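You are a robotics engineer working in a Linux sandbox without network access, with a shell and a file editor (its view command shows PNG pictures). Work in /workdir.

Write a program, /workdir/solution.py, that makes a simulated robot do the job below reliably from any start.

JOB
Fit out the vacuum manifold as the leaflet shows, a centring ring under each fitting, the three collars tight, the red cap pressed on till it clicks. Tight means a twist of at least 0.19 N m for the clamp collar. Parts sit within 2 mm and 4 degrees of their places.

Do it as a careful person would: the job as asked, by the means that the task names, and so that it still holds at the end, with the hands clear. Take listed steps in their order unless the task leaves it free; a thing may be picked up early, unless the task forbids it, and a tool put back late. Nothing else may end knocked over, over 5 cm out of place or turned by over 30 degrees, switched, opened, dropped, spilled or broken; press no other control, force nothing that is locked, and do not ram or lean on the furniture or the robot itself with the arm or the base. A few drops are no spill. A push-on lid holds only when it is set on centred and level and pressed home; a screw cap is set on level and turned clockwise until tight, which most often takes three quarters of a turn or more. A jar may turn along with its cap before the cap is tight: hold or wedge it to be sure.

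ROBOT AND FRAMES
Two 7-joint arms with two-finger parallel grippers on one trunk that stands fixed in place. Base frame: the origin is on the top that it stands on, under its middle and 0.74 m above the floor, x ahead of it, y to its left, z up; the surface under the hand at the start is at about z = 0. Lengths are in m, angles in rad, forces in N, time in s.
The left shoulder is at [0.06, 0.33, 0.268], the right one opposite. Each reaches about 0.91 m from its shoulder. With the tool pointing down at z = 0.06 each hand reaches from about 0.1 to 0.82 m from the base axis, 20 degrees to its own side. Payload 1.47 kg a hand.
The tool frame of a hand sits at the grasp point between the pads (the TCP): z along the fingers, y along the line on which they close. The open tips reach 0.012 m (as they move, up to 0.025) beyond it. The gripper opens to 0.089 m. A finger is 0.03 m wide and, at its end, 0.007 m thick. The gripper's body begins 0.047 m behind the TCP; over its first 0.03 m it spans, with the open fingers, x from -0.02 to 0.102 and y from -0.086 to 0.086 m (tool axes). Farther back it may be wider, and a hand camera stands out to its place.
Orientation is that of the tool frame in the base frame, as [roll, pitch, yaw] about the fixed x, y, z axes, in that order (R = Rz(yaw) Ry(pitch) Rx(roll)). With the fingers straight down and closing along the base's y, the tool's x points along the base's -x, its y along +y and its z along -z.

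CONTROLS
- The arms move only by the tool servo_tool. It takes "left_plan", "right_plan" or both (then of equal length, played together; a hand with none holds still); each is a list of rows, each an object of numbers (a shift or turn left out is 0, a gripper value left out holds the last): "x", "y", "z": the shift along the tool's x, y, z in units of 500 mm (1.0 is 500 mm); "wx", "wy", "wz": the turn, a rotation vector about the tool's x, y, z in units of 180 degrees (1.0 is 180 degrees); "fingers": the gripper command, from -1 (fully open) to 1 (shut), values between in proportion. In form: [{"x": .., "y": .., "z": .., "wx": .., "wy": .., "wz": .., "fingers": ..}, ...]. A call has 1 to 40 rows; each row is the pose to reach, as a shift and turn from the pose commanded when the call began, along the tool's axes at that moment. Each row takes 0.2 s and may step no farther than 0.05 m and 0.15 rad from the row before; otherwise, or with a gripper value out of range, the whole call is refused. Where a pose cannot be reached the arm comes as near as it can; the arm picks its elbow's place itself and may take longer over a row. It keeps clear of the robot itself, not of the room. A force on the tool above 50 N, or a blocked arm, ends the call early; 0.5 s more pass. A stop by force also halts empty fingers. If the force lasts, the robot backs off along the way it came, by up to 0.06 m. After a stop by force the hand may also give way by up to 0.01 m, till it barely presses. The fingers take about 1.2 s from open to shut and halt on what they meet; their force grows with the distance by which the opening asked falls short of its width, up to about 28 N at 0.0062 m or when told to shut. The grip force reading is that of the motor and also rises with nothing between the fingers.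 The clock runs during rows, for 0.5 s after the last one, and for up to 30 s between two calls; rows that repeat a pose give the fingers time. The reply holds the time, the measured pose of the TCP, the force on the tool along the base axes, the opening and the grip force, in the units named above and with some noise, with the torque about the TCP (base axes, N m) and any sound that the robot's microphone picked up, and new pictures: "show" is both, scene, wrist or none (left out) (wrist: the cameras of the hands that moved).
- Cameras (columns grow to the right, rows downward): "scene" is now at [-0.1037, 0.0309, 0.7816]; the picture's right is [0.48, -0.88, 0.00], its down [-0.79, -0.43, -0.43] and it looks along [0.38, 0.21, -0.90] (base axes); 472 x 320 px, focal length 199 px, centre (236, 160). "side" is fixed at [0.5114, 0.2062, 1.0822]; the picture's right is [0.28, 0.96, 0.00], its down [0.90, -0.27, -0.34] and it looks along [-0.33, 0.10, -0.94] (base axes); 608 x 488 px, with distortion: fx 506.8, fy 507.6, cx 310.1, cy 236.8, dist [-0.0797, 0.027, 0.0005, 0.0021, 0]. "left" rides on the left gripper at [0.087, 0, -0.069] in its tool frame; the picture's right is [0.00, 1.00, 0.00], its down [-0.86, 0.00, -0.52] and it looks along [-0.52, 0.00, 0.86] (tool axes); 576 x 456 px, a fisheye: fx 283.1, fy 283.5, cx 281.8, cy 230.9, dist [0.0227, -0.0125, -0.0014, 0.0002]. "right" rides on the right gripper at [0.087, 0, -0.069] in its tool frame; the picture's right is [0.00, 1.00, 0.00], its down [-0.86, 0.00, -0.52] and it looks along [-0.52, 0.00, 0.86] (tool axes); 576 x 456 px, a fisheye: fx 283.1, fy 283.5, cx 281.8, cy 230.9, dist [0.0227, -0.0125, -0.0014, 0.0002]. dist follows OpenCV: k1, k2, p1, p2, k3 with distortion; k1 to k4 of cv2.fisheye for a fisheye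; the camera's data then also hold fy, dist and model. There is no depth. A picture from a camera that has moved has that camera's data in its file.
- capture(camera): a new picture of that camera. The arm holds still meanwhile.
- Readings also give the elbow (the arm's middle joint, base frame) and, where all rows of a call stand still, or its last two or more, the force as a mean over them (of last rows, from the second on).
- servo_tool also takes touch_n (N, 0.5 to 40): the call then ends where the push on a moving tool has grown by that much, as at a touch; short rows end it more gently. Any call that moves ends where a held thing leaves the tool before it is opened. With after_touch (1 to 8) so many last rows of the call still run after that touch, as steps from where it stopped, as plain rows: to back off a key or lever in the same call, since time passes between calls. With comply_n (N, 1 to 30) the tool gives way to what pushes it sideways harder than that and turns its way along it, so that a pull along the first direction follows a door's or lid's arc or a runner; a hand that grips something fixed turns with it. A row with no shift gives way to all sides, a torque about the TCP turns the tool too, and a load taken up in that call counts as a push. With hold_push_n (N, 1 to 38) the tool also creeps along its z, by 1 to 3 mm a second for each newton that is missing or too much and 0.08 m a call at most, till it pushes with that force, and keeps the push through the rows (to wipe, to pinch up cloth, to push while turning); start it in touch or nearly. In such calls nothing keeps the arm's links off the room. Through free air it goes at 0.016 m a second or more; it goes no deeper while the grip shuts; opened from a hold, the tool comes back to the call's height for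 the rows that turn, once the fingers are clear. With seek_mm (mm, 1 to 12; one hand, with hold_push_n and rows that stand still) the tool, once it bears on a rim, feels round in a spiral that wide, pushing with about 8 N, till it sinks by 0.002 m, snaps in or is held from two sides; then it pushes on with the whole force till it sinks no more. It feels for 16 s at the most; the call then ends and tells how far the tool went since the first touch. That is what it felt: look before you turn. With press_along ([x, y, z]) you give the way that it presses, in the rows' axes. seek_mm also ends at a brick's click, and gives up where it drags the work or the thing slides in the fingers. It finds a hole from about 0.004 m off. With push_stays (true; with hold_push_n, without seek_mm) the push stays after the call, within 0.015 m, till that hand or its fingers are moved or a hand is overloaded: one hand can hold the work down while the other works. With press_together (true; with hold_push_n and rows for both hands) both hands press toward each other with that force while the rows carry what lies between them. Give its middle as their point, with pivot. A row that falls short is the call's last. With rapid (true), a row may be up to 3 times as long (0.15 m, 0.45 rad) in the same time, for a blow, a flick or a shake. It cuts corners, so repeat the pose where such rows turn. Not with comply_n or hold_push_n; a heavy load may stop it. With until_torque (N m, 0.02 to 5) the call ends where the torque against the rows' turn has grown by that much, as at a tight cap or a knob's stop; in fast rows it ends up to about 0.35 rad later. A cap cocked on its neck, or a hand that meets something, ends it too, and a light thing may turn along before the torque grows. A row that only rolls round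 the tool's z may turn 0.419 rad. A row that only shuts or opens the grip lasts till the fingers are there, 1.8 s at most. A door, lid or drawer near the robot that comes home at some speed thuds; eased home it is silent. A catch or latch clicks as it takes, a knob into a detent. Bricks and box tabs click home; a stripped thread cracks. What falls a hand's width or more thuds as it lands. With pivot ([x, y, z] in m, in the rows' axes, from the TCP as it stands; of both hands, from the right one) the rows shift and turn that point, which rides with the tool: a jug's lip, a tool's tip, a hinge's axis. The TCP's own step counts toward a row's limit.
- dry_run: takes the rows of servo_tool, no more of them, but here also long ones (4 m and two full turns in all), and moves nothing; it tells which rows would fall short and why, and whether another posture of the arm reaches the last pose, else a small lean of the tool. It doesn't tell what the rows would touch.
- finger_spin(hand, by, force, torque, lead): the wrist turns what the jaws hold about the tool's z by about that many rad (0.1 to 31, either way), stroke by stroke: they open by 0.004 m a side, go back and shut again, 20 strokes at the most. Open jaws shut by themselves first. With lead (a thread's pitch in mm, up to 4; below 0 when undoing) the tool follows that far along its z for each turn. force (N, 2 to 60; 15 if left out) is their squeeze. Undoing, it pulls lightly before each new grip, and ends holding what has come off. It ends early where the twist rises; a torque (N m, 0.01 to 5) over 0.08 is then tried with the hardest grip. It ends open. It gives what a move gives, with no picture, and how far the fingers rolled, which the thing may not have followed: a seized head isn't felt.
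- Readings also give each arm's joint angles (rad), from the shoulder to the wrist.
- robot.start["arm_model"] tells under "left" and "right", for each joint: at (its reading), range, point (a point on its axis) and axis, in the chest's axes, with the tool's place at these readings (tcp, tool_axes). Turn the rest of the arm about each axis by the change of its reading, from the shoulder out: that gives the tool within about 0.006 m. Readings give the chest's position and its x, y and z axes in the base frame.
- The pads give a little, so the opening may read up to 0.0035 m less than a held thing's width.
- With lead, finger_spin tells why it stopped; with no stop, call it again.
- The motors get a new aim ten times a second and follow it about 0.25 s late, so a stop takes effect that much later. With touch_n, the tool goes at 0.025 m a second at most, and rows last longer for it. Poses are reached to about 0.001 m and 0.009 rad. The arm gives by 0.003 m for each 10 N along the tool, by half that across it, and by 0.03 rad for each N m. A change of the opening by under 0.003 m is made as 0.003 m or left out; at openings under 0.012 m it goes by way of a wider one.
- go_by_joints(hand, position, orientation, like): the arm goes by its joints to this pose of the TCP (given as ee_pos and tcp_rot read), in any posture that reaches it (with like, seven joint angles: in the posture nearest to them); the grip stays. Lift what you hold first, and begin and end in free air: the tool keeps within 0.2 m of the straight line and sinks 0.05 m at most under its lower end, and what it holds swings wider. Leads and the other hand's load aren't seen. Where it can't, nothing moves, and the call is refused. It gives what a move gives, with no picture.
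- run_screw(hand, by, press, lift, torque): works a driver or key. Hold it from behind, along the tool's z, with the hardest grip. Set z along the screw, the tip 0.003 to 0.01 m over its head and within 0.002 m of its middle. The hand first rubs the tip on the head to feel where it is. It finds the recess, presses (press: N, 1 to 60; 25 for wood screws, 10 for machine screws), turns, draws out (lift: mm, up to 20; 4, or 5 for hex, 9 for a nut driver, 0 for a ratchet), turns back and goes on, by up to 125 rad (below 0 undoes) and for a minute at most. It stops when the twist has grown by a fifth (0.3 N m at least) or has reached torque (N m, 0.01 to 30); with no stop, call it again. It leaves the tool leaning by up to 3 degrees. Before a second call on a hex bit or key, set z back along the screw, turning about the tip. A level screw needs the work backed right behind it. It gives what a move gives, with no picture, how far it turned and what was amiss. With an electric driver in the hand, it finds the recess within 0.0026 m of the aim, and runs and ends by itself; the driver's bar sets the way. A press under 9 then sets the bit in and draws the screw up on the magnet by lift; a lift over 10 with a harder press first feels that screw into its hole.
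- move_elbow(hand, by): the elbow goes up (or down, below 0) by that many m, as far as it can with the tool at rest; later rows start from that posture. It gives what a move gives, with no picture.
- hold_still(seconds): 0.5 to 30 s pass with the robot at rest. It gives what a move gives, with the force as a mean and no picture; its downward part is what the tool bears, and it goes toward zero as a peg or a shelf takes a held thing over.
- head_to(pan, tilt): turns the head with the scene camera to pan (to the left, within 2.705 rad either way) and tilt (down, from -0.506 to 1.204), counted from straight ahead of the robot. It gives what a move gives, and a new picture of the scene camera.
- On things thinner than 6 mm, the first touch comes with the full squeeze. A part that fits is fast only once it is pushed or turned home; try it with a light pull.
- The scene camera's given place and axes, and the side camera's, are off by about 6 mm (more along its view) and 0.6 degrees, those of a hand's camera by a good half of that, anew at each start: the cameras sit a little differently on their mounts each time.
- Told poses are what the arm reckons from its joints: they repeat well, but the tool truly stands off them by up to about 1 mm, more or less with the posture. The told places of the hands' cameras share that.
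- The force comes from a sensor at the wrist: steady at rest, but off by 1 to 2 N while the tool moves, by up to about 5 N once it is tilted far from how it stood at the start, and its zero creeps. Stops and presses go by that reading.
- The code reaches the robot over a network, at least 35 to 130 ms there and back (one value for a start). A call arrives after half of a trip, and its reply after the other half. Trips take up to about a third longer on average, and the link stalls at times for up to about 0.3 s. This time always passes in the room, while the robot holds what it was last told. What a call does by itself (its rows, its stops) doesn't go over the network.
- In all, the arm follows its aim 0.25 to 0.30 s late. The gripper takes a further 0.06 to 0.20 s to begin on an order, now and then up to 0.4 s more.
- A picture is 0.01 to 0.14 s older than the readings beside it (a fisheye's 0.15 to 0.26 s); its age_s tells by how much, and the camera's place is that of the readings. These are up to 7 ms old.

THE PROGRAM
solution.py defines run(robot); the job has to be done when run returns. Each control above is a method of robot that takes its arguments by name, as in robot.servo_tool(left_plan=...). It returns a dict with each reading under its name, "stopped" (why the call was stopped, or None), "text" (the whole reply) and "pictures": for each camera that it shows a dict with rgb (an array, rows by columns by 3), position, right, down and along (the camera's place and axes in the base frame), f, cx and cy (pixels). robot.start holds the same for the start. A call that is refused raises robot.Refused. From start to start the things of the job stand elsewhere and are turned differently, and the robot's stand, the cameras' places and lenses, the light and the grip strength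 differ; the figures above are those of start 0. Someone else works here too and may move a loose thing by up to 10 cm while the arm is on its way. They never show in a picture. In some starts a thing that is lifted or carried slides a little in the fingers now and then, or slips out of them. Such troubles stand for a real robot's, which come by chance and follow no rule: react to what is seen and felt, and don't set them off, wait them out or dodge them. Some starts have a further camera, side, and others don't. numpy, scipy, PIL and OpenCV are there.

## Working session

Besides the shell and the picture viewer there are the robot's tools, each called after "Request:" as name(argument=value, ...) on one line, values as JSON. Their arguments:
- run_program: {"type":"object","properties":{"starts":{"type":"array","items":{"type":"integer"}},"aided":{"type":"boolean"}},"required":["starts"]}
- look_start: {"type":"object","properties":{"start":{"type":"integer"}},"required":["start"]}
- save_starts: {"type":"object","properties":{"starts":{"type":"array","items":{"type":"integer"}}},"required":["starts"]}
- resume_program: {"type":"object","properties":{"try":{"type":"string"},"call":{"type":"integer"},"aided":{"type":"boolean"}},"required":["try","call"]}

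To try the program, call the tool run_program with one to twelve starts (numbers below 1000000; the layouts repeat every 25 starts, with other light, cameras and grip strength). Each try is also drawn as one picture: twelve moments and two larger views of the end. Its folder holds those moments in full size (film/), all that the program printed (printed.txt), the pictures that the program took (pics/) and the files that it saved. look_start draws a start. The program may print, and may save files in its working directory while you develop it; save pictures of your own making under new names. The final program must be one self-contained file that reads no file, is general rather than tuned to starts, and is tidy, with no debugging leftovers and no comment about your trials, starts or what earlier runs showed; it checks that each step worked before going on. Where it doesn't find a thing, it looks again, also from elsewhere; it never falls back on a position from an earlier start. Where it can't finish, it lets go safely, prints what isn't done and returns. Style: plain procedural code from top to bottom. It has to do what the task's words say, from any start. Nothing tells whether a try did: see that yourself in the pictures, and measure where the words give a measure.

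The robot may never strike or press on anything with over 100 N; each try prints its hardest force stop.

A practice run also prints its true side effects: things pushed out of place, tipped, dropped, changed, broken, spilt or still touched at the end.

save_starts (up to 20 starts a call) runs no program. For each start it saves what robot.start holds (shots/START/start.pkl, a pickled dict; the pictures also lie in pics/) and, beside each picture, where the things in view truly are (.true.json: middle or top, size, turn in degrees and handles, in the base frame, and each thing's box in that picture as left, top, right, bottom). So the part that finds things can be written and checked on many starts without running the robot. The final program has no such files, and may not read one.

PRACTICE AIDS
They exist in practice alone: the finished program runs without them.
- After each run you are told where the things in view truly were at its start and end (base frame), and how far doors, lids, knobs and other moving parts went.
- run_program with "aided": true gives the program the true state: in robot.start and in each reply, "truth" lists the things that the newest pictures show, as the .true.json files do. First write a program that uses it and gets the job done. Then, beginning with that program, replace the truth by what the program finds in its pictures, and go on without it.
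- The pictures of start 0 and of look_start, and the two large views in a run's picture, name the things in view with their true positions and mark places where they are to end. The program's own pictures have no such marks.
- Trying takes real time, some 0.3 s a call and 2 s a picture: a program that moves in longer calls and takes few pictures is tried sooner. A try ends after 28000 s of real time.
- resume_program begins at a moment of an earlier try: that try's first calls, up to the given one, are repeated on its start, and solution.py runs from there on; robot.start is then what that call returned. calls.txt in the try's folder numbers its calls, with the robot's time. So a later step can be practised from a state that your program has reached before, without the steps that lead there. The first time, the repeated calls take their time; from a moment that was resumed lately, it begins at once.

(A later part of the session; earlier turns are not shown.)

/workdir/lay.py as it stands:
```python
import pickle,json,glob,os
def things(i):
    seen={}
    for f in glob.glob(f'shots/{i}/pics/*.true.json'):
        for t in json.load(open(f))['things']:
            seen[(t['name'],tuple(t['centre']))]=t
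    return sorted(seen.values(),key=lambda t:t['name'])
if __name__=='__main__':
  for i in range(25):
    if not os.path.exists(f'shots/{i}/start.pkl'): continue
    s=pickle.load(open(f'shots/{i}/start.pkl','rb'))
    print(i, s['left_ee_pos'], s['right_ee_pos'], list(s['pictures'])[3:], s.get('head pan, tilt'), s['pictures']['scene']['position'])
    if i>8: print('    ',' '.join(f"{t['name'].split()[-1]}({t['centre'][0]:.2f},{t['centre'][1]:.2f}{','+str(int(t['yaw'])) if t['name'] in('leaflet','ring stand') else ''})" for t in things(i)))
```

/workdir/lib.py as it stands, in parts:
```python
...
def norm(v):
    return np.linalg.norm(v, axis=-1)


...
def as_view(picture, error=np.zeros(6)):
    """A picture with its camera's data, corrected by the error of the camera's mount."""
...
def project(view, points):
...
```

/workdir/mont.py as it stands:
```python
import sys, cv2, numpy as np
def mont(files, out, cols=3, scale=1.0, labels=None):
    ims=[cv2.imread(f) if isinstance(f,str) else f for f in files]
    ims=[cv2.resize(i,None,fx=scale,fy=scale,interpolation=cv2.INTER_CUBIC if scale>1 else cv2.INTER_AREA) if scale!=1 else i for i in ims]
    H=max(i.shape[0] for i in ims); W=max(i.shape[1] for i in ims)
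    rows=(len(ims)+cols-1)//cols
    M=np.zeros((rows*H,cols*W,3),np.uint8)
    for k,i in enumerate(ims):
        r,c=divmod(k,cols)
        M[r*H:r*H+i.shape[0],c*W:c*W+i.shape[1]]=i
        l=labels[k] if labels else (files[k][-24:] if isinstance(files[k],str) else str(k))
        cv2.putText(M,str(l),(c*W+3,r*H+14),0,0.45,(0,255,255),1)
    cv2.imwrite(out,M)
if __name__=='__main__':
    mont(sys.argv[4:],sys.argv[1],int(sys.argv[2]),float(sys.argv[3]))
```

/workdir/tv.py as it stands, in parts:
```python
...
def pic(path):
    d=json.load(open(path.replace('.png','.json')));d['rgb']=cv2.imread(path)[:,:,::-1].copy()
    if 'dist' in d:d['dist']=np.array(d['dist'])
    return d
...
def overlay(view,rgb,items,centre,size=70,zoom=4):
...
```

View /workdir/runs/033_start244/film.png

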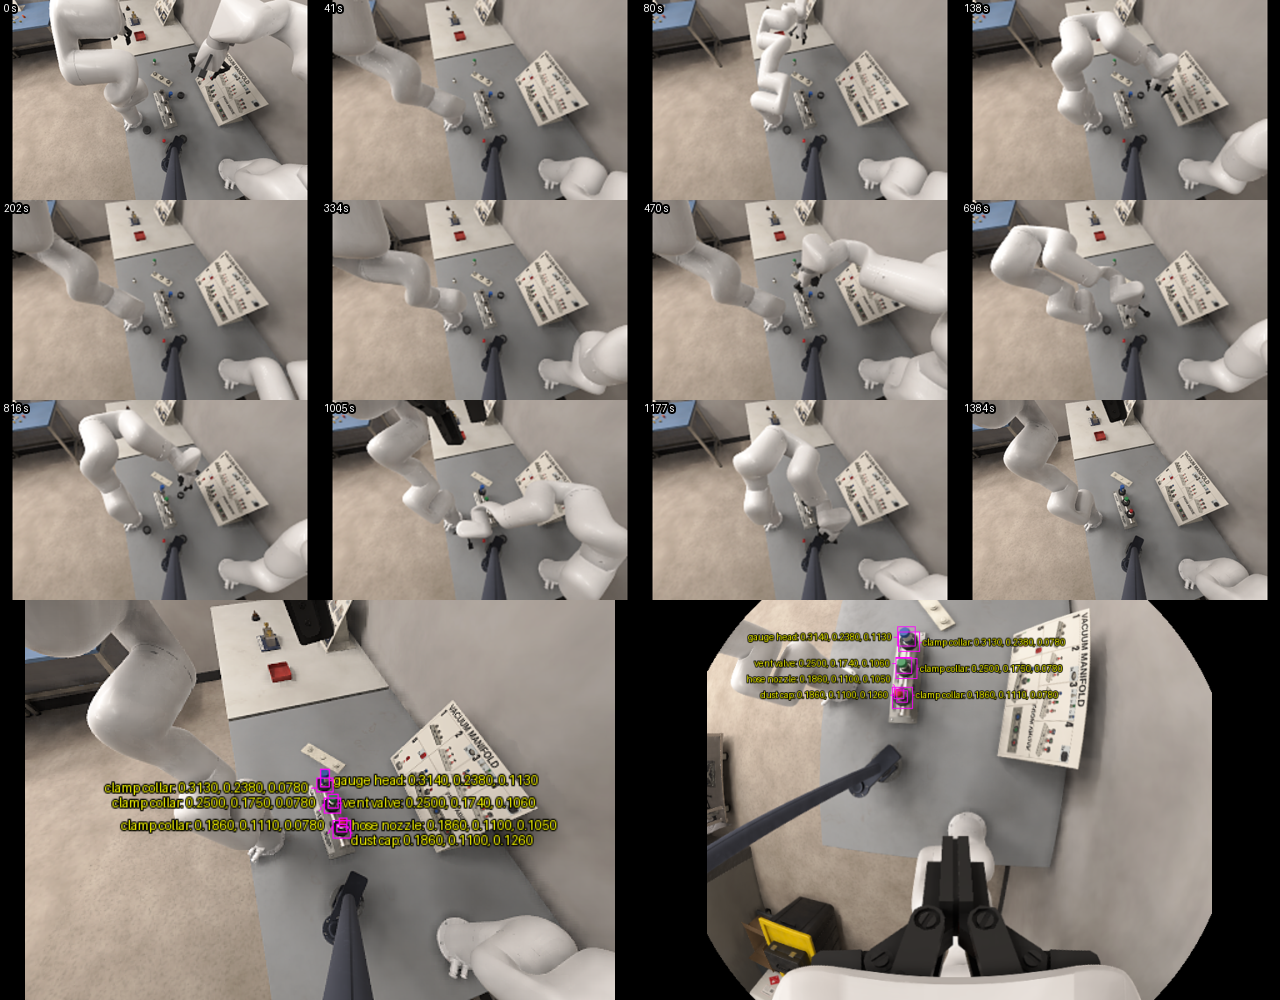

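View /workdir/runs/033_start249/film.png

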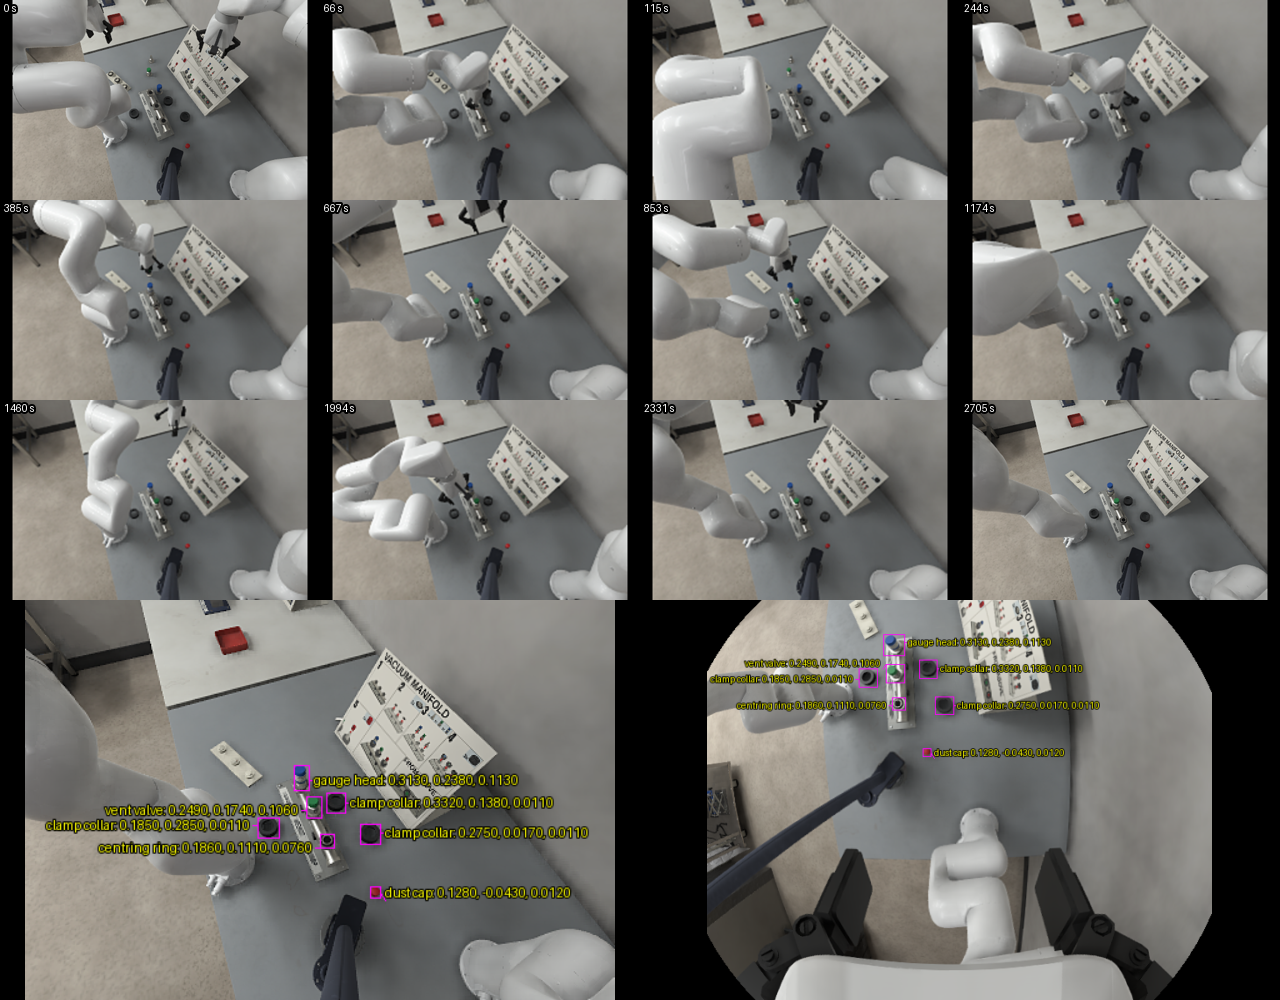

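```bash
cd /workdir && cat src/f_find.py src/j_run.py
```

```text
# ---------------------------------------------------------------- finding the parts

KIT = ["collar"] * 3 + ["gauge", "valve", "cap"] + ["ring"] * 3 + ["nozzle"]
# The least clue and the least match of the outline with which a part counts as found.
LEAST = {"ring": (0.3, 0.38), "gauge": (0.25, 0.25), "valve": (0.2, 0.25), "nozzle": (0.03, 0.26),
         "collar": (0.45, 0.28), "cap": (0.45, 0.3)}
GRID_STEP = 0.003


class Part:
    """A part's kind, the middle of its foot (None while it is held or lost), its axis, and the port it sits on."""

    def __init__(self, kind):
        self.kind, self.foot, self.axis, self.port = kind, None, UP, None
        self.fallen = self.missed = self.fast = False


def work_grid(job, step=GRID_STEP, wider=0.0):
    lines = (np.arange(low, high, step) for low, high in (WORK_AREA + [[-wider, 0], [wider, wider]]).T)
    cells = np.stack(np.meshgrid(*lines, 0.0, indexing="ij"), -1)[:, :, 0]
    return placed(cells.reshape(-1, 3), job.manifold).reshape(cells.shape)


def free_table(job, points, without=(), height=0.007):
    """How far places on the table are from the furniture, the robot's trunk and the known parts."""
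    room = room_for(job, "left", [*without, 0, 1, 2] + [part for part in job.parts if part.port is not None])
    points = points * [1, 1, 0] + height * UP
    return np.minimum(gap_to_things(points, room), gap_to_trunk(points))


def best_apart(found):
    found.sort(key=lambda sighting: -sighting[0])
    return [(match, foot) for k, (match, foot) in enumerate(found)
            if all(norm(foot - better) > 0.03 for _, better in found[:k])]


def sightings(job, views, kind, grid, without=()):
    """Places (match, foot) on a grid where pictures may show a standing part of this kind, the likeliest first."""
    free = free_table(job, grid, [*without, "stand"]) > SHAPES[kind].radius - 0.006
    found = []
    for level in (PEG_Z, 0.0) if kind == "ring" else (0.0,):
        clues = clue_map(views, kind, grid + (level + CLUES[kind][1]) * UP, GRID_STEP) * free
        cells = peaks(clues * (clues > LEAST[kind][0]), 7, 20 if kind == "nozzle" else 5)
        found += [confirm(views, kind, foot + level * UP, reach=0.012) for foot in grid[cells]]
    return best_apart(found)


def fallen_sightings(job, views, kind, grid, promise):
    """Places (match, middle) where pictures may show a part of this kind in any pose, the likeliest first."""
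    views, free = [mask_parts(job, view) for view in views], free_table(job, grid, ["stand"], 0.012) > 0.004
    if job.stand is not None and kind == "nozzle":
        free = free * np.where(gap_to_capsule(grid, *placed(PEGS[::2], job.stand), 0.025) < 0, 0.4, 1)
    clues = np.max([clue_map(views, kind, grid + height * UP, GRID_STEP) for height in (0.016, CLUES[kind][1])], 0)
    clues = clues * free * (clues > 0.35 * LEAST[kind][0]) * promise ** 0.25
    found = []
    for spot in grid[peaks(clues, 11, 8 if kind == "nozzle" else 3)]:
        view = max(views, key=lambda view: weight_of(view, spot + 0.02 * UP))
        match, foot, axis = pose_in([view], kind, spot, 0.04)
        match *= min(1.0, share_shown(view, kind, foot, axis) / 0.6)
        fits = colour_fits([view], kind, foot, axis)
        found.append((match, (foot + axis * SHAPES[kind].height / 2) * [1, 1, 0]) if fits else (0.75 * match, spot))
    return best_apart(found)


def note_stand(job):
    rings = np.array([part.foot for part in job.parts if part.kind == "ring" and part.foot[2] > 0.01])
    if len(rings) == 3:
        along = np.linalg.svd(rings - rings.mean(0))[2][0]
        job.stand = np.append(rings.mean(0)[:2], np.arctan2(along[1], along[0]))


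def look_at(job, target, distance, yaws=YAWS[::2], slants=(0.3, 0.7)):
    """A picture of a place from whichever hand gets there best, or None."""
    options = []
    for rank, (stretch, slant) in enumerate(itertools.product((1.0, 1.35), slants)):
        if min([np.inf] + [option[0] for option in options]) > 3 + rank:
            for hand in HANDS:
                cost, joints = viewpoint(job, hand, target, stretch * distance, yaws, slant)
                options.append((cost + rank, hand, joints))
    _, hand, joints = min(options, key=lambda option: option[0])
    view = None if joints is None else look_from(job, hand, joints)
    return view and mask_furniture(job, view)


def mask_parts(job, view):
    """Blank out the loose parts whose places are known."""
    balls = [part_balls(part.kind, part.foot, part.axis, around=12)
             for part in job.parts if part.foot is not None and part.port is None]
    return hidden_by(view, np.vstack(balls) + [0, 0, 0, 0.001], 0.025) if balls else view


def look_round(job, spot, earlier):
    """A close picture of a spot from a side well away from those of earlier pictures, or None."""
    bearings = [np.arctan2(*(spot - view.place)[1::-1]) for view in earlier]
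    apart = np.abs(wrap(YAWS[:, None] - np.array(bearings))).min(1, initial=np.pi)
    for (distance, slants), least in itertools.product(((0.19, (0.45, 0.2)), (0.24, (0.7, 0.45))), (2.2, 1.3, 0.7)):
        view = look_at(job, spot, distance, YAWS[apart > least][::2], slants)
        if view:
            return mask_parts(job, view)
    return None


def inspect(job, part, spot):
    """Fit a part near a spot in two close pictures, and take it as found if a third one bears that out."""
    kind, least, views = part.kind, LEAST[part.kind][1], []
    for _ in range(2):
        views += filter(None, [look_round(job, spot + 0.01 * UP, views)])
    if not views:
        return
    match, foot, axis = pose_in(views, kind, spot, 0.04)
    note("inspect %.2f/%d" % (match, len(views)), 1000 * foot, 10 * axis)
    middle = foot + axis * SHAPES[kind].height / 2
    possible = foot[2] > rest_height(kind, axis) - 0.008 and free_table(job, middle, ["stand"], middle[2]) > 0
    if match < 0.85 * least or not possible or not colour_fits(views, kind, foot, axis):
        return
    witness = look_round(job, middle, views)
    if witness and share_shown(witness, kind, foot, axis) > 0.5:
        note("witness %.2f" % fit_outline(witness, kind, foot, axis, reach=0.004)[0])
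        if fit_outline(witness, kind, foot, axis, reach=0.004)[0] < 0.7 * least:
            return
        match, foot, axis = best_pose(views + [witness], kind, [(middle, axis)])
    else:
        least += 0.05
    if kind in ("cap", "collar") and abs(axis[2]) < 0.5 and axis @ part.axis < -0.8:
        foot, axis = turned_over(kind, foot, axis)  # it was laid down the other way round
    raised = foot[2] - rest_height(kind, axis)
    note("%.2f %.1f" % (match, 1000 * raised))
    if match > least and raised > -0.005:
        part.foot, part.axis = foot - raised * (raised < 0.0025) * UP, axis


def lose(job, part, near):
    """Note that a part has to be looked for near a place, in any pose."""
    job.last_seen, part.foot, part.fallen = near, None, True


def lost_parts(job):
    return [part for part in job.parts if part.foot is None]


def take_stock(job, views, grid, promise, thorough):
    """Accept the missing parts that pictures show well; gives (part, spot) for those that need a closer look."""
    hunches = []
    for kind in dict.fromkeys(part.kind for part in lost_parts(job)):
        lost = [part for part in lost_parts(job) if part.kind == kind]
        if thorough or any(part.fallen for part in lost):
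            hunches += [(lost[0], spot) for match, spot in fallen_sightings(job, views, kind, grid, promise) if match > 0.2]
            continue
        for match, foot in sightings(job, views, kind, grid):
            if lost and match > LEAST[kind][1] and max(weight_of(view, foot + 0.02 * UP) for view in views) > 0.35:
                lost[0].axis, lost.pop(0).foot = UP, foot
            elif lost and match > 0.17:
                hunches.append((lost[0], foot * [1, 1, 0]))
    return hunches


def search(job, views, near=None):
    """Look about till no part is missing: near a place at first, if one is given, or else over the whole table."""
    if near is not None and port_under(job, near) is not None:
        for part in lost_parts(job):
            inspect(job, part, np.append(port_place(job.manifold, port_under(job, near))[:2], SEAT_Z[part.kind]))
        if not lost_parts(job):
            return
    grid = work_grid(job, wider=0.0 if near is None else 0.08)
    promise = 1.0 if near is None else 0.03 + np.exp(-(norm(grid - near * [1, 1, 0]) / 0.12) ** 2)
    promise = promise * (free_table(job, grid, ["stand"], 0.012) > 0.004)
    followed = []
    for count in range(20):
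        seen = sum((weight_of(view, grid + 0.02 * UP) for view in views), np.zeros(grid.shape[:2]))
        need = ring_mean(promise * np.exp(-seen / 0.4), 0, 0.05, GRID_STEP) * (promise > 0)
        if views and (near is not None or count > 5 or need.max() < 0.5):
            hunches = take_stock(job, views, grid, promise, count > 10)
            for part, spot in [hunch for hunch in hunches if all(norm(hunch[1] - old) > 0.025 for old in followed)][:2]:
                if part.foot is None:
                    followed.append(spot)
                    inspect(job, part, spot)
            if not lost_parts(job):
                return
        target = grid[np.unravel_index(need.argmax(), need.shape)]
        promise = promise * (1 - 0.9 * np.exp(-(norm(grid - target) / 0.06) ** 2))
        views = views + list(filter(None, [look_at(job, target, 0.3)]))
    raise Missing("not found: " + ", ".join(part.kind for part in lost_parts(job)))


def refit(view, part):
    """Fit a part again in a close picture, also at other heights or upside down; gives the match, foot and axis."""
    match, foot = fit_outline(view, part.kind, part.foot, part.axis, reach=0.012)
    best = (match, foot, part.axis)
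    if part.kind == "ring" and part.axis[2] == 1 and part.foot[2] < 0.03:
        for level in (0.0, PEG_Z):
            match, foot = fit_outline(view, "ring", np.append(part.foot[:2], level), reach=0.018)
            best = (match, foot, UP) if match > best[0] + 0.03 else best
    if part.kind in ("cap", "collar") and abs(part.axis[2]) == 1:
        middle = foot + part.axis * SHAPES[part.kind].height / 2
        shifts = level_grid((0, 0), 0.0016, 0.0004).reshape(-1, 3)
        upright, inverted = (evidence(view, part.kind, middle, axis, shifts).max() for axis in (UP, -UP))
        axis = -UP if inverted > 1.25 * max(upright, 1) else UP
        best = (match, middle - axis * SHAPES[part.kind].height / 2, axis)
    elif part.kind == "cap" and shows_mouth(view, foot, part.axis):
        best = (match, *turned_over("cap", foot, part.axis))
    return best


def recheck(job, view, target):
    """Find a part and its neighbours again in a close picture; True if all still stand as they stood."""
    loose = [part for part in job.parts if part.port is None]
    before = {part: part.foot for part in loose}
    unsure = [part for part in loose if part is not target
              and fit_outline(view, part.kind, part.foot, part.axis)[0] < 0.75 * LEAST[part.kind][1]]
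    match, foot, axis = refit(view, target)
    note("hover %.2f" % match, 1000 * (foot - target.foot))
    if match > 0.85 * LEAST[target.kind][1]:
        target.foot, target.axis = foot, axis
    else:
        target.foot = None
    grid = level_grid(before[target], 0.13, GRID_STEP)
    for kind in dict.fromkeys(part.kind for part in unsure):
        for match, foot in sightings(job, [view], kind, grid, unsure):
            movers = [part for part in unsure if part.kind == kind and norm(part.foot - foot) < 0.13]
            if movers and match > LEAST[kind][1] + 0.06 and (target.foot is not None or kind != target.kind):
                part = min(movers, key=lambda mover: norm(mover.foot - foot))
                part.foot, part.axis = foot, UP
                unsure.remove(part)
    if target.foot is None:
        search(job, [view], before[target])
        return False
    return all(norm(part.foot - before[part]) < 0.007 for part in loose)


def find_furniture(job):
    """Find the manifold and the leaflet with the head's camera, turning the head and the arms if need be."""
    pan, tilt = job.state["head pan, tilt"]
    views = []
    for more_pan, swing in itertools.product((0.0, -0.5, 0.5), (0.0, 0.9)):
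        if views:
            order(job, "head_to", pan=float(pan + more_pan), tilt=float(tilt))
            for hand in HANDS if swing else ():
                joints = reading(job, hand, "joint angles")
                go_by_joints(job, hand, joints, np.append(joints[0] - swing * np.sign(joints[0]), joints[1:]))
        views.append(look(job, "scene"))
        sure, job.manifold = max(map(find_manifold, views), key=lambda found: found[0])
        if sure > 0.9:
            sure, job.leaflet = max((find_leaflet([view], job.manifold) for view in views), key=lambda found: found[0])
            if sure > 0.45:
                return
    raise Setback("the manifold and the leaflet were not found")


# ---------------------------------------------------------------- the job

PORT_NAMES = ("GAUGE", "VENT", "PUMP")
STEPS = [("ring", 0), ("ring", 1), ("ring", 2), ("gauge", 0), ("valve", 1), ("nozzle", 2),
         ("collar", 0), ("collar", 1), ("collar", 2), ("cap", 2)]


def get_bearings(job):
    for hand in HANDS:
        job.aim[hand] = tool_pose(job, hand)
        stand_up(job, hand)
    for last_try in (False, False, True):
        try:
            if not job.manifold_for:
                find_furniture(job)
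            views = []
            for hand in sorted(HANDS, key=lambda hand: -norm(SHOULDER[hand][:2] - job.manifold[:2])):
                views += calibrate(job, hand)
            search(job, [mask_furniture(job, view) for view in views])
            return note_stand(job)
        except Setback as trouble:
            if last_try:
                raise
            note("SET:", trouble)
            print(f"Setback: {trouble}.")


def open_steps(job):
    """The steps (kind, port, part if it is there already) that are still to be done, in the leaflet's order."""
    steps = [(kind, port, next((part for part in stack_on(job, port) if part.kind == kind), None)) for kind, port in STEPS]
    return [(kind, port, part) for kind, port, part in steps if not part or kind in ("collar", "cap") and not part.fast]


def work_through(job):
    rounds = dict.fromkeys(STEPS, 0)
    while open_steps(job):
        kind, port, part = open_steps(job)[0]
        rounds[kind, port] += 1
        if rounds[kind, port] > 16:
            raise Setback(f"too many tries with the {kind}")
        try:
            for hand in HANDS:
                free_hand(job, hand)
            if not part:
                move_on(job, kind, port)
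            elif kind == "collar":
                tighten(job, part)
            else:
                press_home(job, part)
        except (Setback, job.robot.Refused) as trouble:
            note("SET:", trouble)
            print(f"Setback: {trouble}.")
            job.shunned.append(job.last_goal)
            rounds[kind, port] += 2 * isinstance(trouble, Missing)


def run(robot):
    job = SimpleNamespace(
        robot=robot, state=dict(robot.start), aim={}, parts=[Part(kind) for kind in KIT], stand=None, manifold_for={},
        parked=dict.fromkeys(HANDS, True), grip=dict.fromkeys(HANDS), back_out=dict.fromkeys(HANDS),
        opened_to=dict.fromkeys(HANDS, FULL_WIDTH), last_seen=None, let_slip=False, margin=0.004, slack=0.016, graze=0.0,
        trail=dict.fromkeys(HANDS), last_goal=PARKED, shunned=[], rng=np.random.default_rng(0),
        mount_error={camera: np.zeros(6) for camera in HANDS + ("scene",)})
    try:
        get_bearings(job)
        work_through(job)
    except (Setback, robot.Refused) as trouble:
        print(f"Giving up: {trouble}.")
    for hand in HANDS:
        try:
            free_hand(job, hand)
            if not job.parked[hand]:
                park(job, hand)
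        except (Setback, robot.Refused) as trouble:
            print(f"Setback: {trouble}.")
    left = ", ".join(f"{kind} on {PORT_NAMES[port]}" for kind, port, _ in open_steps(job))
    print(f"Not done: {left}." if left else "The manifold is fitted out.")
```

```bash
cd /workdir && cat > chk244.py <<'E'
from tv import *
run='runs/033_start244/pics/'
names=sorted(f[:-4] for f in os.listdir(run) if f.endswith('.png') and ('left' in f or 'right' in f))
ims=[];labs=[]
P=np.array([0.186,0.111,0.078])
for n in names:
    if not 330<int(n[:3])<470: continue
    v=as_view(pic(run+n+'.png'),np.zeros(6))
    c=project(v,P); d=norm(v.place-P)
    if d<0.3 and 40<c[0]<536 and 40<c[1]<416:
        ims.append(overlay(v,pic(run+n+'.png')['rgb'],[],P,size=50,zoom=3));labs.append(n)
mont(ims,'m244.png',4,1.0,labs);print(labs)
run='runs/033_start249/pics/'
names=sorted((f[:-4] for f in os.listdir(run) if f.endswith('.png') and ('left' in f or 'right' in f)),key=lambda n:int(n.split('_')[0]))
ims=[];labs=[]
P=np.array([0.648,0.229,0.013])
for n in names:
    if not 290<int(n.split('_')[0])<800: continue
    v=as_view(pic(run+n+'.png'),np.zeros(6))
    c=project(v,P); d=norm(v.place-P)
    if d<0.33 and 20<c[0]<556 and 20<c[1]<436:
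        ims.append(overlay(v,pic(run+n+'.png')['rgb'],[],P,size=70,zoom=1.5));labs.append(n)
mont(ims[:36],'m249.png',6,1.0,labs);print(labs)
E
python3 chk244.py
```

```text
['368_left', '377_left', '392_left', '401_left', '416_left', '425_left', '429_left', '434_left', '440_left', '449_left', '464_left']
['385_left', '388_left', '436_left', '489_left', '492_left', '495_left', '498_left', '501_left', '508_left', '514_left', '517_left', '670_left', '701_left', '704_left', '708_left', '711_left', '715_left', '721_left', '724_left']
```

```bash
cd /workdir && cat src/g_plan.py src/h_hand.py
```

```text
# ---------------------------------------------------------------- planning a transfer

# How each part is taken: height of the finger tips over its foot, its width there, and where to hold it when it lies.
HOLD = {"ring": (0.002, 0.035, 0.005), "gauge": (0.036, 0.030, 0.05), "valve": (0.035, 0.0267, 0.046),
        "nozzle": (0.010, 0.0245, 0.026), "collar": (0.009, 0.0534, 0.016), "cap": (0.005, 0.021, 0.016)}
# Height of each part's foot when it is let go on a port.
SEAT_Z = {"ring": 0.072, "gauge": 0.078, "valve": 0.078, "nozzle": 0.078, "collar": 0.0735, "cap": 0.1155}
FITTINGS = ("gauge", "valve", "nozzle")
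LEANS = (0.0, 0.25, -0.25, 0.5, -0.5, 0.8, -0.8)
LEAN_RANGE = (-0.55, 1.15)
PUSH_LENGTH = 0.08
# How far from upright a part may be let go and still drop on to its foot.
RIGHTS_ITSELF = {"ring": 1.0, "gauge": 0.3, "valve": 0.35, "nozzle": 0.45, "collar": 0.7, "cap": 0.4}


def on_its_head(part):
    return part.axis[2] < -0.66


def places_to_hold(part):
    """(cost, width between the fingers, height over its foot) for the places at which a fallen part can be taken."""
    usual, diameter = HOLD[part.kind][1:], 2 * SHAPES[part.kind].radius
    if part.kind not in FITTINGS:
        return [(0, diameter, SHAPES[part.kind].height / 2) if on_its_head(part) else (0, *usual)]
    return [(0, diameter, 0.002)] if on_its_head(part) else [(0, *usual), (8, diameter, 0.002)]


def grip_at(part, width, foot, axis, lean):
    """A held part: its width, its foot, axis and covering balls in the tool's frame, and the lean to set it down with."""
    return SimpleNamespace(part=part, width=width, foot=foot, axis=axis, lean=lean, balls=part_balls(part.kind, foot, axis))


def usual_grip(part, lean):
    height, width, _ = HOLD[part.kind]
    axis = UP @ pointing_down(0, lean)
    return grip_at(part, width, tip_reach(width) * UP - (height + 0.009 * abs(np.sin(lean))) * axis, axis, lean)


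def way_out(job, hand, pose, shifts, room, width, load):
    """The best posture for a pose from which the tool can go straight by one of some shifts; a load may graze at first."""
    joints, costs = (found[:4] for found in ranked_postures(job, hand, pose, room, width, margin=job.margin))
    for shift in shifts if len(joints) else ():
        passed, reached = follow(hand, joints, pose[0] + shift, pose[1])
        gaps = clearance(hand, passed.reshape(-1, 7), room, width, load).reshape(len(passed), -1)
        leeway = 0 if load is None else job.graze * np.maximum(0, 1 - np.arange(len(passed))[:, None] / 4)
        for k in np.flatnonzero(reached & ((gaps + leeway).min(0) > job.margin - 0.002) & (gaps[-1] > 0.008)):
            return SimpleNamespace(cost=costs[k] + 40 * np.maximum(0, 0.02 - gaps[:, k]).mean(), hand=hand, axes=pose[1],
                                   shift=shift, near=joints[k], above=passed[-1, k])
    return None


def best_way(job, hand, grip, foot, attitudes, lift, without, taking):
    """The best way for a hand, in one of some attitudes, to take a part whose foot is here or to set it here."""
    room, ways = room_for(job, hand, without), []
    for axes in attitudes:
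        shifts = [axes[:, 2] * lift / axes[2, 2], lift * UP] if taking and -0.99 < axes[2, 2] < -0.6 else [lift * UP]
        ways.append(way_out(job, hand, (foot - axes @ grip.foot, axes), shifts, room, grip.width + job.slack,
                            grip.balls if taking else None))
    ways = [way for way in ways if way and clearance(hand, way.near, room, grip.width, hand_only=True)[0] > -0.001]
    for way in sorted(ways, key=lambda way: way.cost)[:6]:
        if parked_choice(job, OTHER[hand], [way.near, way.above])[1] > 0.003:
            way.grip, way.foot = grip, foot
            return way
    return None


def stack_on(job, port):
    return [part for part in job.parts if part.port == port]


def stack_top(job, port):
    return max([PORT_TOP] + [part.foot[2] + SHAPES[part.kind].height for part in stack_on(job, port)])


def off_port(job, foot, port):
    return norm((foot - port_place(job.manifold, port))[:2])


def port_under(job, foot):
    return next((port for port in range(3) if off_port(job, foot, port) < 0.02 and foot[2] > 0.05), None)


def way_over_port(job, hand, grip, foot, attitudes, port):
    without = [port, grip.part] + [part for part in stack_on(job, port) if grip.part.kind != "collar" or part.kind == "ring"]
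    lift = max(max(stack_top(job, port) + 0.05, 0.165) - foot[2], 0.06)
    return best_way(job, hand, grip, foot, attitudes, lift, without, False)


def way_to_port(job, hand, grip, port):
    foot = np.append(port_place(job.manifold, port)[:2], SEAT_Z[grip.part.kind])
    return way_over_port(job, hand, grip, foot, pointing_down(YAWS, grip.lean), port)


def way_to_part(job, hand, grip, attitudes):
    part = grip.part
    if port_under(job, part.foot) is not None:
        return way_over_port(job, hand, grip, part.foot, attitudes, port_under(job, part.foot))
    lowest = part.foot[2] - rest_height(part.kind, part.axis)
    return best_way(job, hand, grip, part.foot, attitudes, max(0.1 - lowest, 0.08), [part], True)


def near_edge(job, points):
    """How far places are outside the middle of the table, where a part can roll a little without falling off."""
    x, y, _ = ((points - job.manifold * [1, 1, 0]) @ rot_z(job.manifold[2])).T
    return np.max([np.abs(x) - 0.42, -0.15 - y, y - 0.3, 0 * x], 0)


def finger_depth(axes, width):
    """How far the fingers reach down under the TCP."""
    balls = hand_balls(width)
    return (balls[:, 3] - balls[:, :3] @ axes[2]).max()


def way_to_table(job, hand, grip, near):
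    """A way to set a held part down on a free stretch of the table."""
    spots = work_grid(job, 0.04)[4:-3, 2:-2].reshape(-1, 3)
    room = np.minimum(free_table(job, spots, [grip.part]), 0.11)
    ranks = np.argsort(norm(spots - near * [1, 1, 0]) - 8 * room + 5 * near_edge(job, spots) + (spots[:, 0] < 0.15))
    axes = pointing_down(0, grip.lean)
    height = max(rest_height(grip.part.kind, axes @ grip.axis), axes[2] @ grip.foot + finger_depth(axes, grip.width)) + 0.003
    for spot in spots[ranks[room[ranks] > 0.045][:24:3]]:
        way = best_way(job, hand, grip, spot + height * UP, pointing_down(YAWS[::2], grip.lean), 0.11, [grip.part], False)
        if way and way.cost < 6:
            return way
    return None


def plan_transfer(job, part, port):
    """The ways to a standing part and on to its port, with the hand and lean that suit both best."""
    best = (np.inf, None)
    for lean, hand in itertools.product(LEANS, HANDS):
        toll, grip = abs(lean) * (24 if part.kind == "ring" else 12), usual_grip(part, lean)
        way = toll < best[0] and way_to_part(job, hand, grip, pointing_down(YAWS, lean))
        if way and toll + way.cost < best[0]:
            onward = way_to_port(job, hand, grip, port)
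            if onward and toll + way.cost + onward.cost < best[0]:
                best = (toll + way.cost + onward.cost, (way, onward))
    return best[1]


def flange_in_the_way(grip):
    """Whether the fingers would close on a fitting's flange instead of its body."""
    if SHAPES[grip.part.kind].radius < grip.width / 2 + 0.002:
        return False
    chord = grip.foot + 0.005 * grip.axis + np.linspace(-0.016, 0.016, 9)[:, None] * np.cross(grip.axis, [0, 1, 0])
    return ((np.abs(chord[:, 0]) < 0.016) & (chord[:, 2] < tip_reach(grip.width) + 0.001)).any()


def righting_grips(job, part):
    """(cost, grip, tool axes) for the holds on a part in any pose; those that let it be stood up cost least."""
    tilt, direction = np.arccos(part.axis[2]), np.arctan2(part.axis[1], part.axis[0])
    leans = (0.0, 0.25, -0.25, -0.45, -0.6, 0.6, 0.9, 1.1)
    for (dislike, width, along), side, lean in itertools.product(places_to_hold(part), (1, -1), leans):
        height = rest_height(part.kind, part.axis) + along * part.axis[2]
        slant = wrap(lean - side * tilt)
        later = np.clip(slant, *LEAN_RANGE)
        if abs(slant - later) < RIGHTS_ITSELF[part.kind] and not dislike:
            toll = 3 * abs(slant - later) / RIGHTS_ITSELF[part.kind]
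        elif on_its_head(part) and abs(slant - later) < 1.85:
            left_over = max(abs(slant - later), np.pi / 2)
            later, toll = slant - np.sign(slant) * left_over, 8 * (left_over - np.pi / 2)
        else:
            later, toll = np.clip(lean, *LEAN_RANGE), 12 + dislike
        axis = UP @ pointing_down(0, slant)
        attitudes = rot_z(direction) @ rot_y(tilt) @ pointing_down(YAWS, slant)
        for axes, offset in itertools.product(attitudes, (0.0, 0.008, -0.008)):
            sag = 0.013 * abs(axes[2, 0]) + offset * axes[2, 0] + abs(axes[2, 1]) * ((width + job.slack) / 2 + 0.003)
            deepest = min(0.008, (height - 0.002 - sag) / max(-axes[2, 2], 0.01))
            for depth in (deepest, deepest - 0.005) if axes[2, 2] < -0.4 and abs(axes[2, 1]) < 0.52 else ():
                grip = grip_at(part, width, [offset, 0, tip_reach(width) - depth] - along * axis, axis, later)
                if depth > -0.002 and not flange_in_the_way(grip):
                    askew = 3.3 * norm(axes[2, :2]) + 5 * abs(axes[2, 1])
                    yield toll + askew + 250 * abs(offset) + 300 * (0.008 - depth), grip, axes


def plan_righting(job, part):
    """The ways to take a part in any pose and to set it on the table, as far upright as one turn allows."""
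    best, onwards = (np.inf, None), {}
    for (toll, grip, axes), hand in itertools.product(sorted(righting_grips(job, part), key=lambda option: option[0]), HANDS):
        way = toll + 1.5 < best[0] and onwards.get((hand, grip.lean), True) and way_to_part(job, hand, grip, [axes])
        if way and toll + way.cost < best[0]:
            onward = onwards[hand, grip.lean] = way_to_table(job, hand, grip, part.foot)
            best = (toll + way.cost, (way, onward)) if onward else best
    return best[1]


def plan_move(job, part, port):
    """The ways for a part's next move and whether that ends on its port; a tight squeeze is the last resort."""
    for job.margin, job.slack, job.graze in ((0.004, 0.016, 0.0), (0.001, 0.009, 0.013)):
        ways = plan_transfer(job, part, port) if part.axis[2] == 1 and port is not None else None
        if ways:
            return *ways, True
        ways = plan_righting(job, part)
        if ways:
            return *ways, False
    return None


def plan_push(job, part):
    """A way for the shut fingers to come down behind a part and push it out of a corner, by way.push."""
    balls, tips, options = part_balls(part.kind, part.foot, part.axis, around=12), tip_reach(0) * UP, []
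    middle = balls[:, :3].mean(0) * [1, 1, 0]
    leans = [np.eye(3)] + [from_rotvec(lean * rot_z(yaw)[:, 0]) for lean in (0.3, 0.6) for yaw in YAWS[::3]]
    for yaw in YAWS:
        ahead = rot_z(yaw)[:, 0]
        track = middle + np.linspace(0, PUSH_LENGTH, 9)[:, None] * ahead
        gaps, edge = free_table(job, track, [part], 0.012), near_edge(job, track)
        if gaps.min() > min(gaps[0], SHAPES[part.kind].radius + 0.005) - 0.002 and edge[-1] < edge[0] + 0.01:
            for lean, quarter in itertools.product(leans, range(4)):
                axes = lean @ pointing_down(yaw + quarter * np.pi / 2)
                behind = ((middle - balls[:, :3]) @ ahead).max() + (0.022 if quarter % 2 else 0.03)
                place = (middle - behind * ahead - axes @ tips) * [1, 1, 0] + (finger_depth(axes, 0) + 0.003) * UP
                cost = norm(axes[2, :2]) - 0.5 * (quarter % 2) + abs(np.cross(ahead, part.axis)[2]) - 30 * min(gaps[-1], 0.1)
                options.append((cost, len(options), place, axes, ahead))
    for (_, _, place, axes, ahead), hand in itertools.product(sorted(options), HANDS):
        way = way_out(job, hand, (place, axes), [axes[:, 2] * 0.1 / axes[2, 2], 0.1 * UP], room_for(job, hand), 0.0, None)
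        if way:
            way.place, way.push = place, (PUSH_LENGTH + 0.008) * ahead
            passed, reached = follow(hand, way.near, place + way.push, axes)
            if (reached[0] and clearance(hand, passed[:, 0], room_for(job, hand, [part]), 0.0).min() > job.margin
                    and parked_choice(job, OTHER[hand], [way.near, way.above, passed[-1, 0]])[1] > 0.003):
                return way
    return None


# ---------------------------------------------------------------- taking and setting down

TRIES_ROUND = [radius * rot_z(angle)[:, 0] for radius, first in ((0.0012, 0), (0.0024, 0.5))
               for angle in first + np.arange(6) * np.pi / 3]


def point_of(job, hand, local):
    place, axes = tool_pose(job, hand)
    return place + axes @ local


def bring(job, hand, local, target, **options):
    """Take a point that rides with the tool to a target, allowing for how far the arm falls short of its aim."""
    return servo(job, hand, job.aim[hand][0] + target - point_of(job, hand, local), **options)


def shift_by(job, hand, shift, **options):
    return servo(job, hand, job.aim[hand][0] + shift, **options)


def rise(job, hand):
    """Go back up to where the hand began to come down."""
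    if job.back_out[hand] is not None:
        servo(job, hand, job.back_out[hand], step=0.012)
        if norm(tool_pose(job, hand)[0] - job.back_out[hand]) > 0.01:
            servo(job, hand, job.back_out[hand], step=0.012)
    job.back_out[hand] = None


def holds(job, hand):
    return abs(reading(job, hand, "width") - job.grip[hand].width) < 0.006 and not job.let_slip


def check_held(job, hand):
    if not holds(job, hand):
        raise Setback(f"the {job.grip[hand].part.kind} slipped out of the fingers")


def miss(job, part, message):
    """Give up a grasp; at every second one the part's pose is no longer trusted."""
    if part.missed:
        lose(job, part, part.foot)
    part.missed = not part.missed
    raise Setback(message)


def take(job, way, onward):
    """Pick a part up. False if things are not as they were seen, so that another plan is needed."""
    hand, part, local = way.hand, way.grip.part, way.grip.foot
    travel(job, hand, way.above, [way.near, onward.above, onward.near])
    set_opening(job, hand, way.grip.width + job.slack)
    view = look(job, hand)
    if not recheck(job, view if port_under(job, part.foot) is not None else mask_furniture(job, view), part):
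        return False
    job.back_out[hand] = job.aim[hand][0]
    bring(job, hand, local, part.foot + way.shift)
    for target, step in ((part.foot + 0.008 * unit(way.shift), 0.005), (part.foot, 0.002)):
        bring(job, hand, local, target, step=step, touch_n=6)
        if norm(point_of(job, hand, local) - target) > 0.004:
            miss(job, part, f"the fingers met something on their way to the {part.kind}")
    view = look(job, hand)
    here, nearby = (fit_outline(view, part.kind, part.foot, part.axis, reach)[0] for reach in (0.0025, 0.009))
    note("near %.2f/%.2f" % (here, nearby))
    if here < max(0.45 * LEAST[part.kind][1], 0.6 * nearby):
        miss(job, part, f"the {part.kind} is not between the fingers")
    place, axes = tool_pose(job, hand)
    width = set_opening(job, hand, 0)
    if abs(width - way.grip.width) > 0.004:
        miss(job, part, f"the fingers did not get the {part.kind}")
    job.grip[hand] = grip_at(part, way.grip.width, (part.foot - place) @ axes * [1, 0, 1], way.grip.axis, way.grip.lean)
    part.foot, part.missed, job.let_slip = None, False, False
    shift_by(job, hand, 0.007 * UP, step=0.004)
    check_held(job, hand)
    rise(job, hand)
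    check_held(job, hand)
    return True


def refit_grip(job, hand, view):
    """Allow for a part that has slid down in the fingers; one that has turned in them has to be taken anew."""
    grip, (place, axes) = job.grip[hand], tool_pose(job, hand)
    pads = (tip_reach(grip.width) - 0.004) * UP
    fits = []
    for tilt in (0, -0.1, 0.1, -0.2, 0.2, -0.35, 0.35):
        foot, axis = place + axes @ (pads + rot_y(tilt) @ (grip.foot - pads)), axes @ rot_y(tilt) @ grip.axis
        match, slid = fit_outline(view, grip.part.kind, foot - 0.006 * UP, axis, 0.011, np.array([UP, 0.2 * axes[:, 1]]))
        fits.append((match + 0.07 * (tilt == 0), tilt, slid - foot, (slid - place) @ axes, axis @ axes))
    match, tilt, slide, foot, axis = max(fits, key=lambda fit: fit[0])
    note("grip %.2f" % match, tilt or "", 1000 * slide[2:])
    if match > 0.25 and (tilt or abs(slide[2]) > 0.0012):
        job.grip[hand] = grip_at(grip.part, grip.width, foot * [1, 0, 1], axis, grip.lean - tilt)
    if match > 0.25 and tilt:
        raise Setback(f"the {grip.part.kind} has turned in the fingers")


def seat_in(job, view, hand, port):
    """The middle of a port, measured on the topmost thing that the next part has to go over."""
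    stack = sorted(stack_on(job, port), key=lambda part: part.foot[2] + SHAPES[part.kind].height)
    kind, level = (stack[-1].kind, stack[-1].foot[2]) if stack else ("port", BORE_Z)
    kind = "clamped nozzle" if any(part.fast for part in stack) else kind
    guess = np.append(port_place(job.manifold_for[hand], port)[:2], level)
    grip, (place, axes) = job.grip[hand], tool_pose(job, hand)
    view = hidden_by(view, part_balls(grip.part.kind, place + axes @ grip.foot, axes @ grip.axis, around=18))
    shown = share_shown(view, kind, guess)
    match, foot = fit_outline(view, kind, guess, reach=0.004)
    note("seat %.2f/%.1f" % (match, shown), 1000 * (foot - guess)[:2])
    if shown > 0.4 and match > (0.27 if kind in ("port", "ring") else 0.19) and norm(foot - guess) < 0.003:
        return foot
    if shown < 0.4 or kind == "clamped nozzle" or kind not in ("port", "ring") and match > 0.13:
        return guess
    if stack:
        stack[-1].port = None
    raise Setback(f"port {port + 1} does not look as it should")


def lower_onto(job, hand, seat, free_to):
    """Lower the held part till it touches, and try round about if it stays high."""
    def touch_down(spot):
        bring(job, hand, job.grip[hand].foot, spot - 0.004 * UP, step=0.001, touch_n=3)
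        check_held(job, hand)
        note("touch", 1000 * (point_of(job, hand, job.grip[hand].foot) - seat))
        return point_of(job, hand, job.grip[hand].foot)[2] - seat[2]

    def move_over(spot, height, **options):
        bring(job, hand, job.grip[hand].foot, np.append(spot[:2], height), **options)
        check_held(job, hand)

    # A collar that is round the flange drops home by itself; moving it sideways there would unseat the fitting.
    low_enough, clear = (0.006, 0.012) if job.grip[hand].part.kind == "collar" else (0.0018, 0.0)
    move_over(seat, point_of(job, hand, job.grip[hand].foot)[2])
    for step in (0.005, 0.002):
        move_over(seat, free_to, step=step, touch_n=6)
    tried = [(touch_down(seat), np.zeros(3))]
    if tried[0][0] > low_enough:
        refit_grip(job, hand, look(job, hand))
        tried = [(point_of(job, hand, job.grip[hand].foot)[2] - seat[2], np.zeros(3))]
    for offset in TRIES_ROUND + [None]:
        if tried[-1][0] < max(low_enough, min(tried[0][0] - 0.002, 0.004)):
            return
        offset = min(tried, key=lambda trial: trial[0] + 0.3 * norm(trial[1]))[1] if offset is None else offset
        shift_by(job, hand, max(0.003, clear - tried[-1][0]) * UP)
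        move_over(seat + offset, point_of(job, hand, job.grip[hand].foot)[2])
        tried.append((touch_down(seat + offset), offset))
    if tried[-1][0] > 0.007:
        raise Setback(f"the {job.grip[hand].part.kind} does not go down on its seat")


def let_go(job, hand):
    grip, job.grip[hand] = job.grip[hand], None
    axis = tool_pose(job, hand)[1] @ grip.axis
    grip.part.foot, grip.part.axis = point_of(job, hand, grip.foot), UP if axis[2] > 0.97 else axis
    set_opening(job, hand, grip.width + job.slack)
    rise(job, hand)


def check_seated(job, hand, part, seat, port):
    view = look(job, hand)
    match, foot = fit_outline(view, part.kind, seat, reach=0.005)
    note("set %.2f" % match, 1000 * (foot - seat)[:2])
    if match < 0.75 * LEAST[part.kind][1] or norm(foot - seat) > 0.002:
        raise Setback(f"the {part.kind} does not sit right on port {port + 1}")
    part.foot, part.axis, part.port = foot, UP, port


def put_on(job, way, port):
    hand, part = way.hand, way.grip.part
    travel(job, hand, way.above, [way.near])
    check_held(job, hand)
    view = look(job, hand)
    refit_grip(job, hand, view)
    seat = np.append(seat_in(job, view, hand, port)[:2], SEAT_Z[part.kind])
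    job.back_out[hand] = job.aim[hand][0]
    try:
        lower_onto(job, hand, seat, max(seat[2] + 0.009, stack_top(job, port) + (0.004 if part.kind == "cap" else -0.009)))
        let_go(job, hand)
    except Setback:
        if holds(job, hand):
            raise
        free_hand(job, hand)
    check_seated(job, hand, part, seat, port)


def put_down(job, way):
    """Set the held part on the table; one that does not stand upright there will be looked for anew."""
    hand, part = way.hand, way.grip.part
    travel(job, hand, way.above, [way.near])
    job.back_out[hand] = job.aim[hand][0]
    for height, step, touch in ((0.012, 0.005, 6), (-0.004, 0.001, 3)):
        check_held(job, hand)
        bring(job, hand, job.grip[hand].foot, way.foot + height * UP, step=step, touch_n=touch)
    let_go(job, hand)
    part.foot, part.fallen = part.foot * [1, 1, 0], True
    if part.axis[2] < 1:
        lose(job, part, part.foot)


def push_out(job, part, way):
    """Push a part out of a corner with the shut fingers; it will be looked for anew."""
    hand = way.hand
    set_opening(job, hand, 0)
    travel(job, hand, way.above, [way.near])
    lose(job, part, part.foot + way.push)
    job.back_out[hand] = job.aim[hand][0]
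    if not bring(job, hand, np.zeros(3), way.place, step=0.005, touch_n=5)["stopped"]:
        behind = job.aim[hand][0]
        shift_by(job, hand, way.push, step=0.003, touch_n=6)
        servo(job, hand, behind, step=0.008)
    rise(job, hand)


def free_hand(job, hand):
    """Leave a hand empty and clear of the table: set down what it holds, or note where it lost it."""
    grip = job.grip[hand]
    if grip and not holds(job, hand):
        lose(job, grip.part, point_of(job, hand, grip.foot))
        job.grip[hand] = None
    if not job.grip[hand] and job.back_out[hand] is not None:
        set_opening(job, hand, min(max(reading(job, hand, "width"), job.opened_to[hand]), FULL_WIDTH))
    rise(job, hand)
    if job.grip[hand]:
        way = way_to_table(job, hand, grip, tool_pose(job, hand)[0])
        if not way:
            raise Setback(f"no room to set the {grip.part.kind} down")
        put_down(job, way)


def move_on(job, kind, port):
    """Bring a part of this kind to a port, or work towards that: stand it up, or get room round it."""
    if lost_parts(job):
        search(job, [], job.last_seen)
    loose = [part for part in job.parts if part.port is None]
    wanted = sorted((part for part in loose if part.kind == kind), key=lambda part: off_port(job, part.foot, port))
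    neighbours = sorted((part for part in loose if part.kind != kind and norm(part.foot - wanted[0].foot) < 0.11),
                        key=lambda part: norm(part.foot - wanted[0].foot))
    plans = (plan_move(job, part, port if part.kind == kind else None) for part in wanted + neighbours)
    plan = next(filter(None, plans), None)
    if not plan:
        way = port_under(job, wanted[0].foot) is None and plan_push(job, wanted[0])
        note("<<push>>", bool(way))
        if way:
            return push_out(job, wanted[0], way)
        lose(job, wanted[0], wanted[0].foot)
        raise Setback(f"no hand gets at the {kind}")
    way, onward, direct = plan
    note("%s%d %s c%.1f l%.2f>%.2f" % (way.grip.part.kind, port, way.hand[0], way.cost + onward.cost, np.arccos(-way.axes[2, 2]), way.grip.lean), "" if direct else "<<stage>>")
    if take(job, way, onward):
        if direct:
            put_on(job, onward, port)
        else:
            put_down(job, onward)
```

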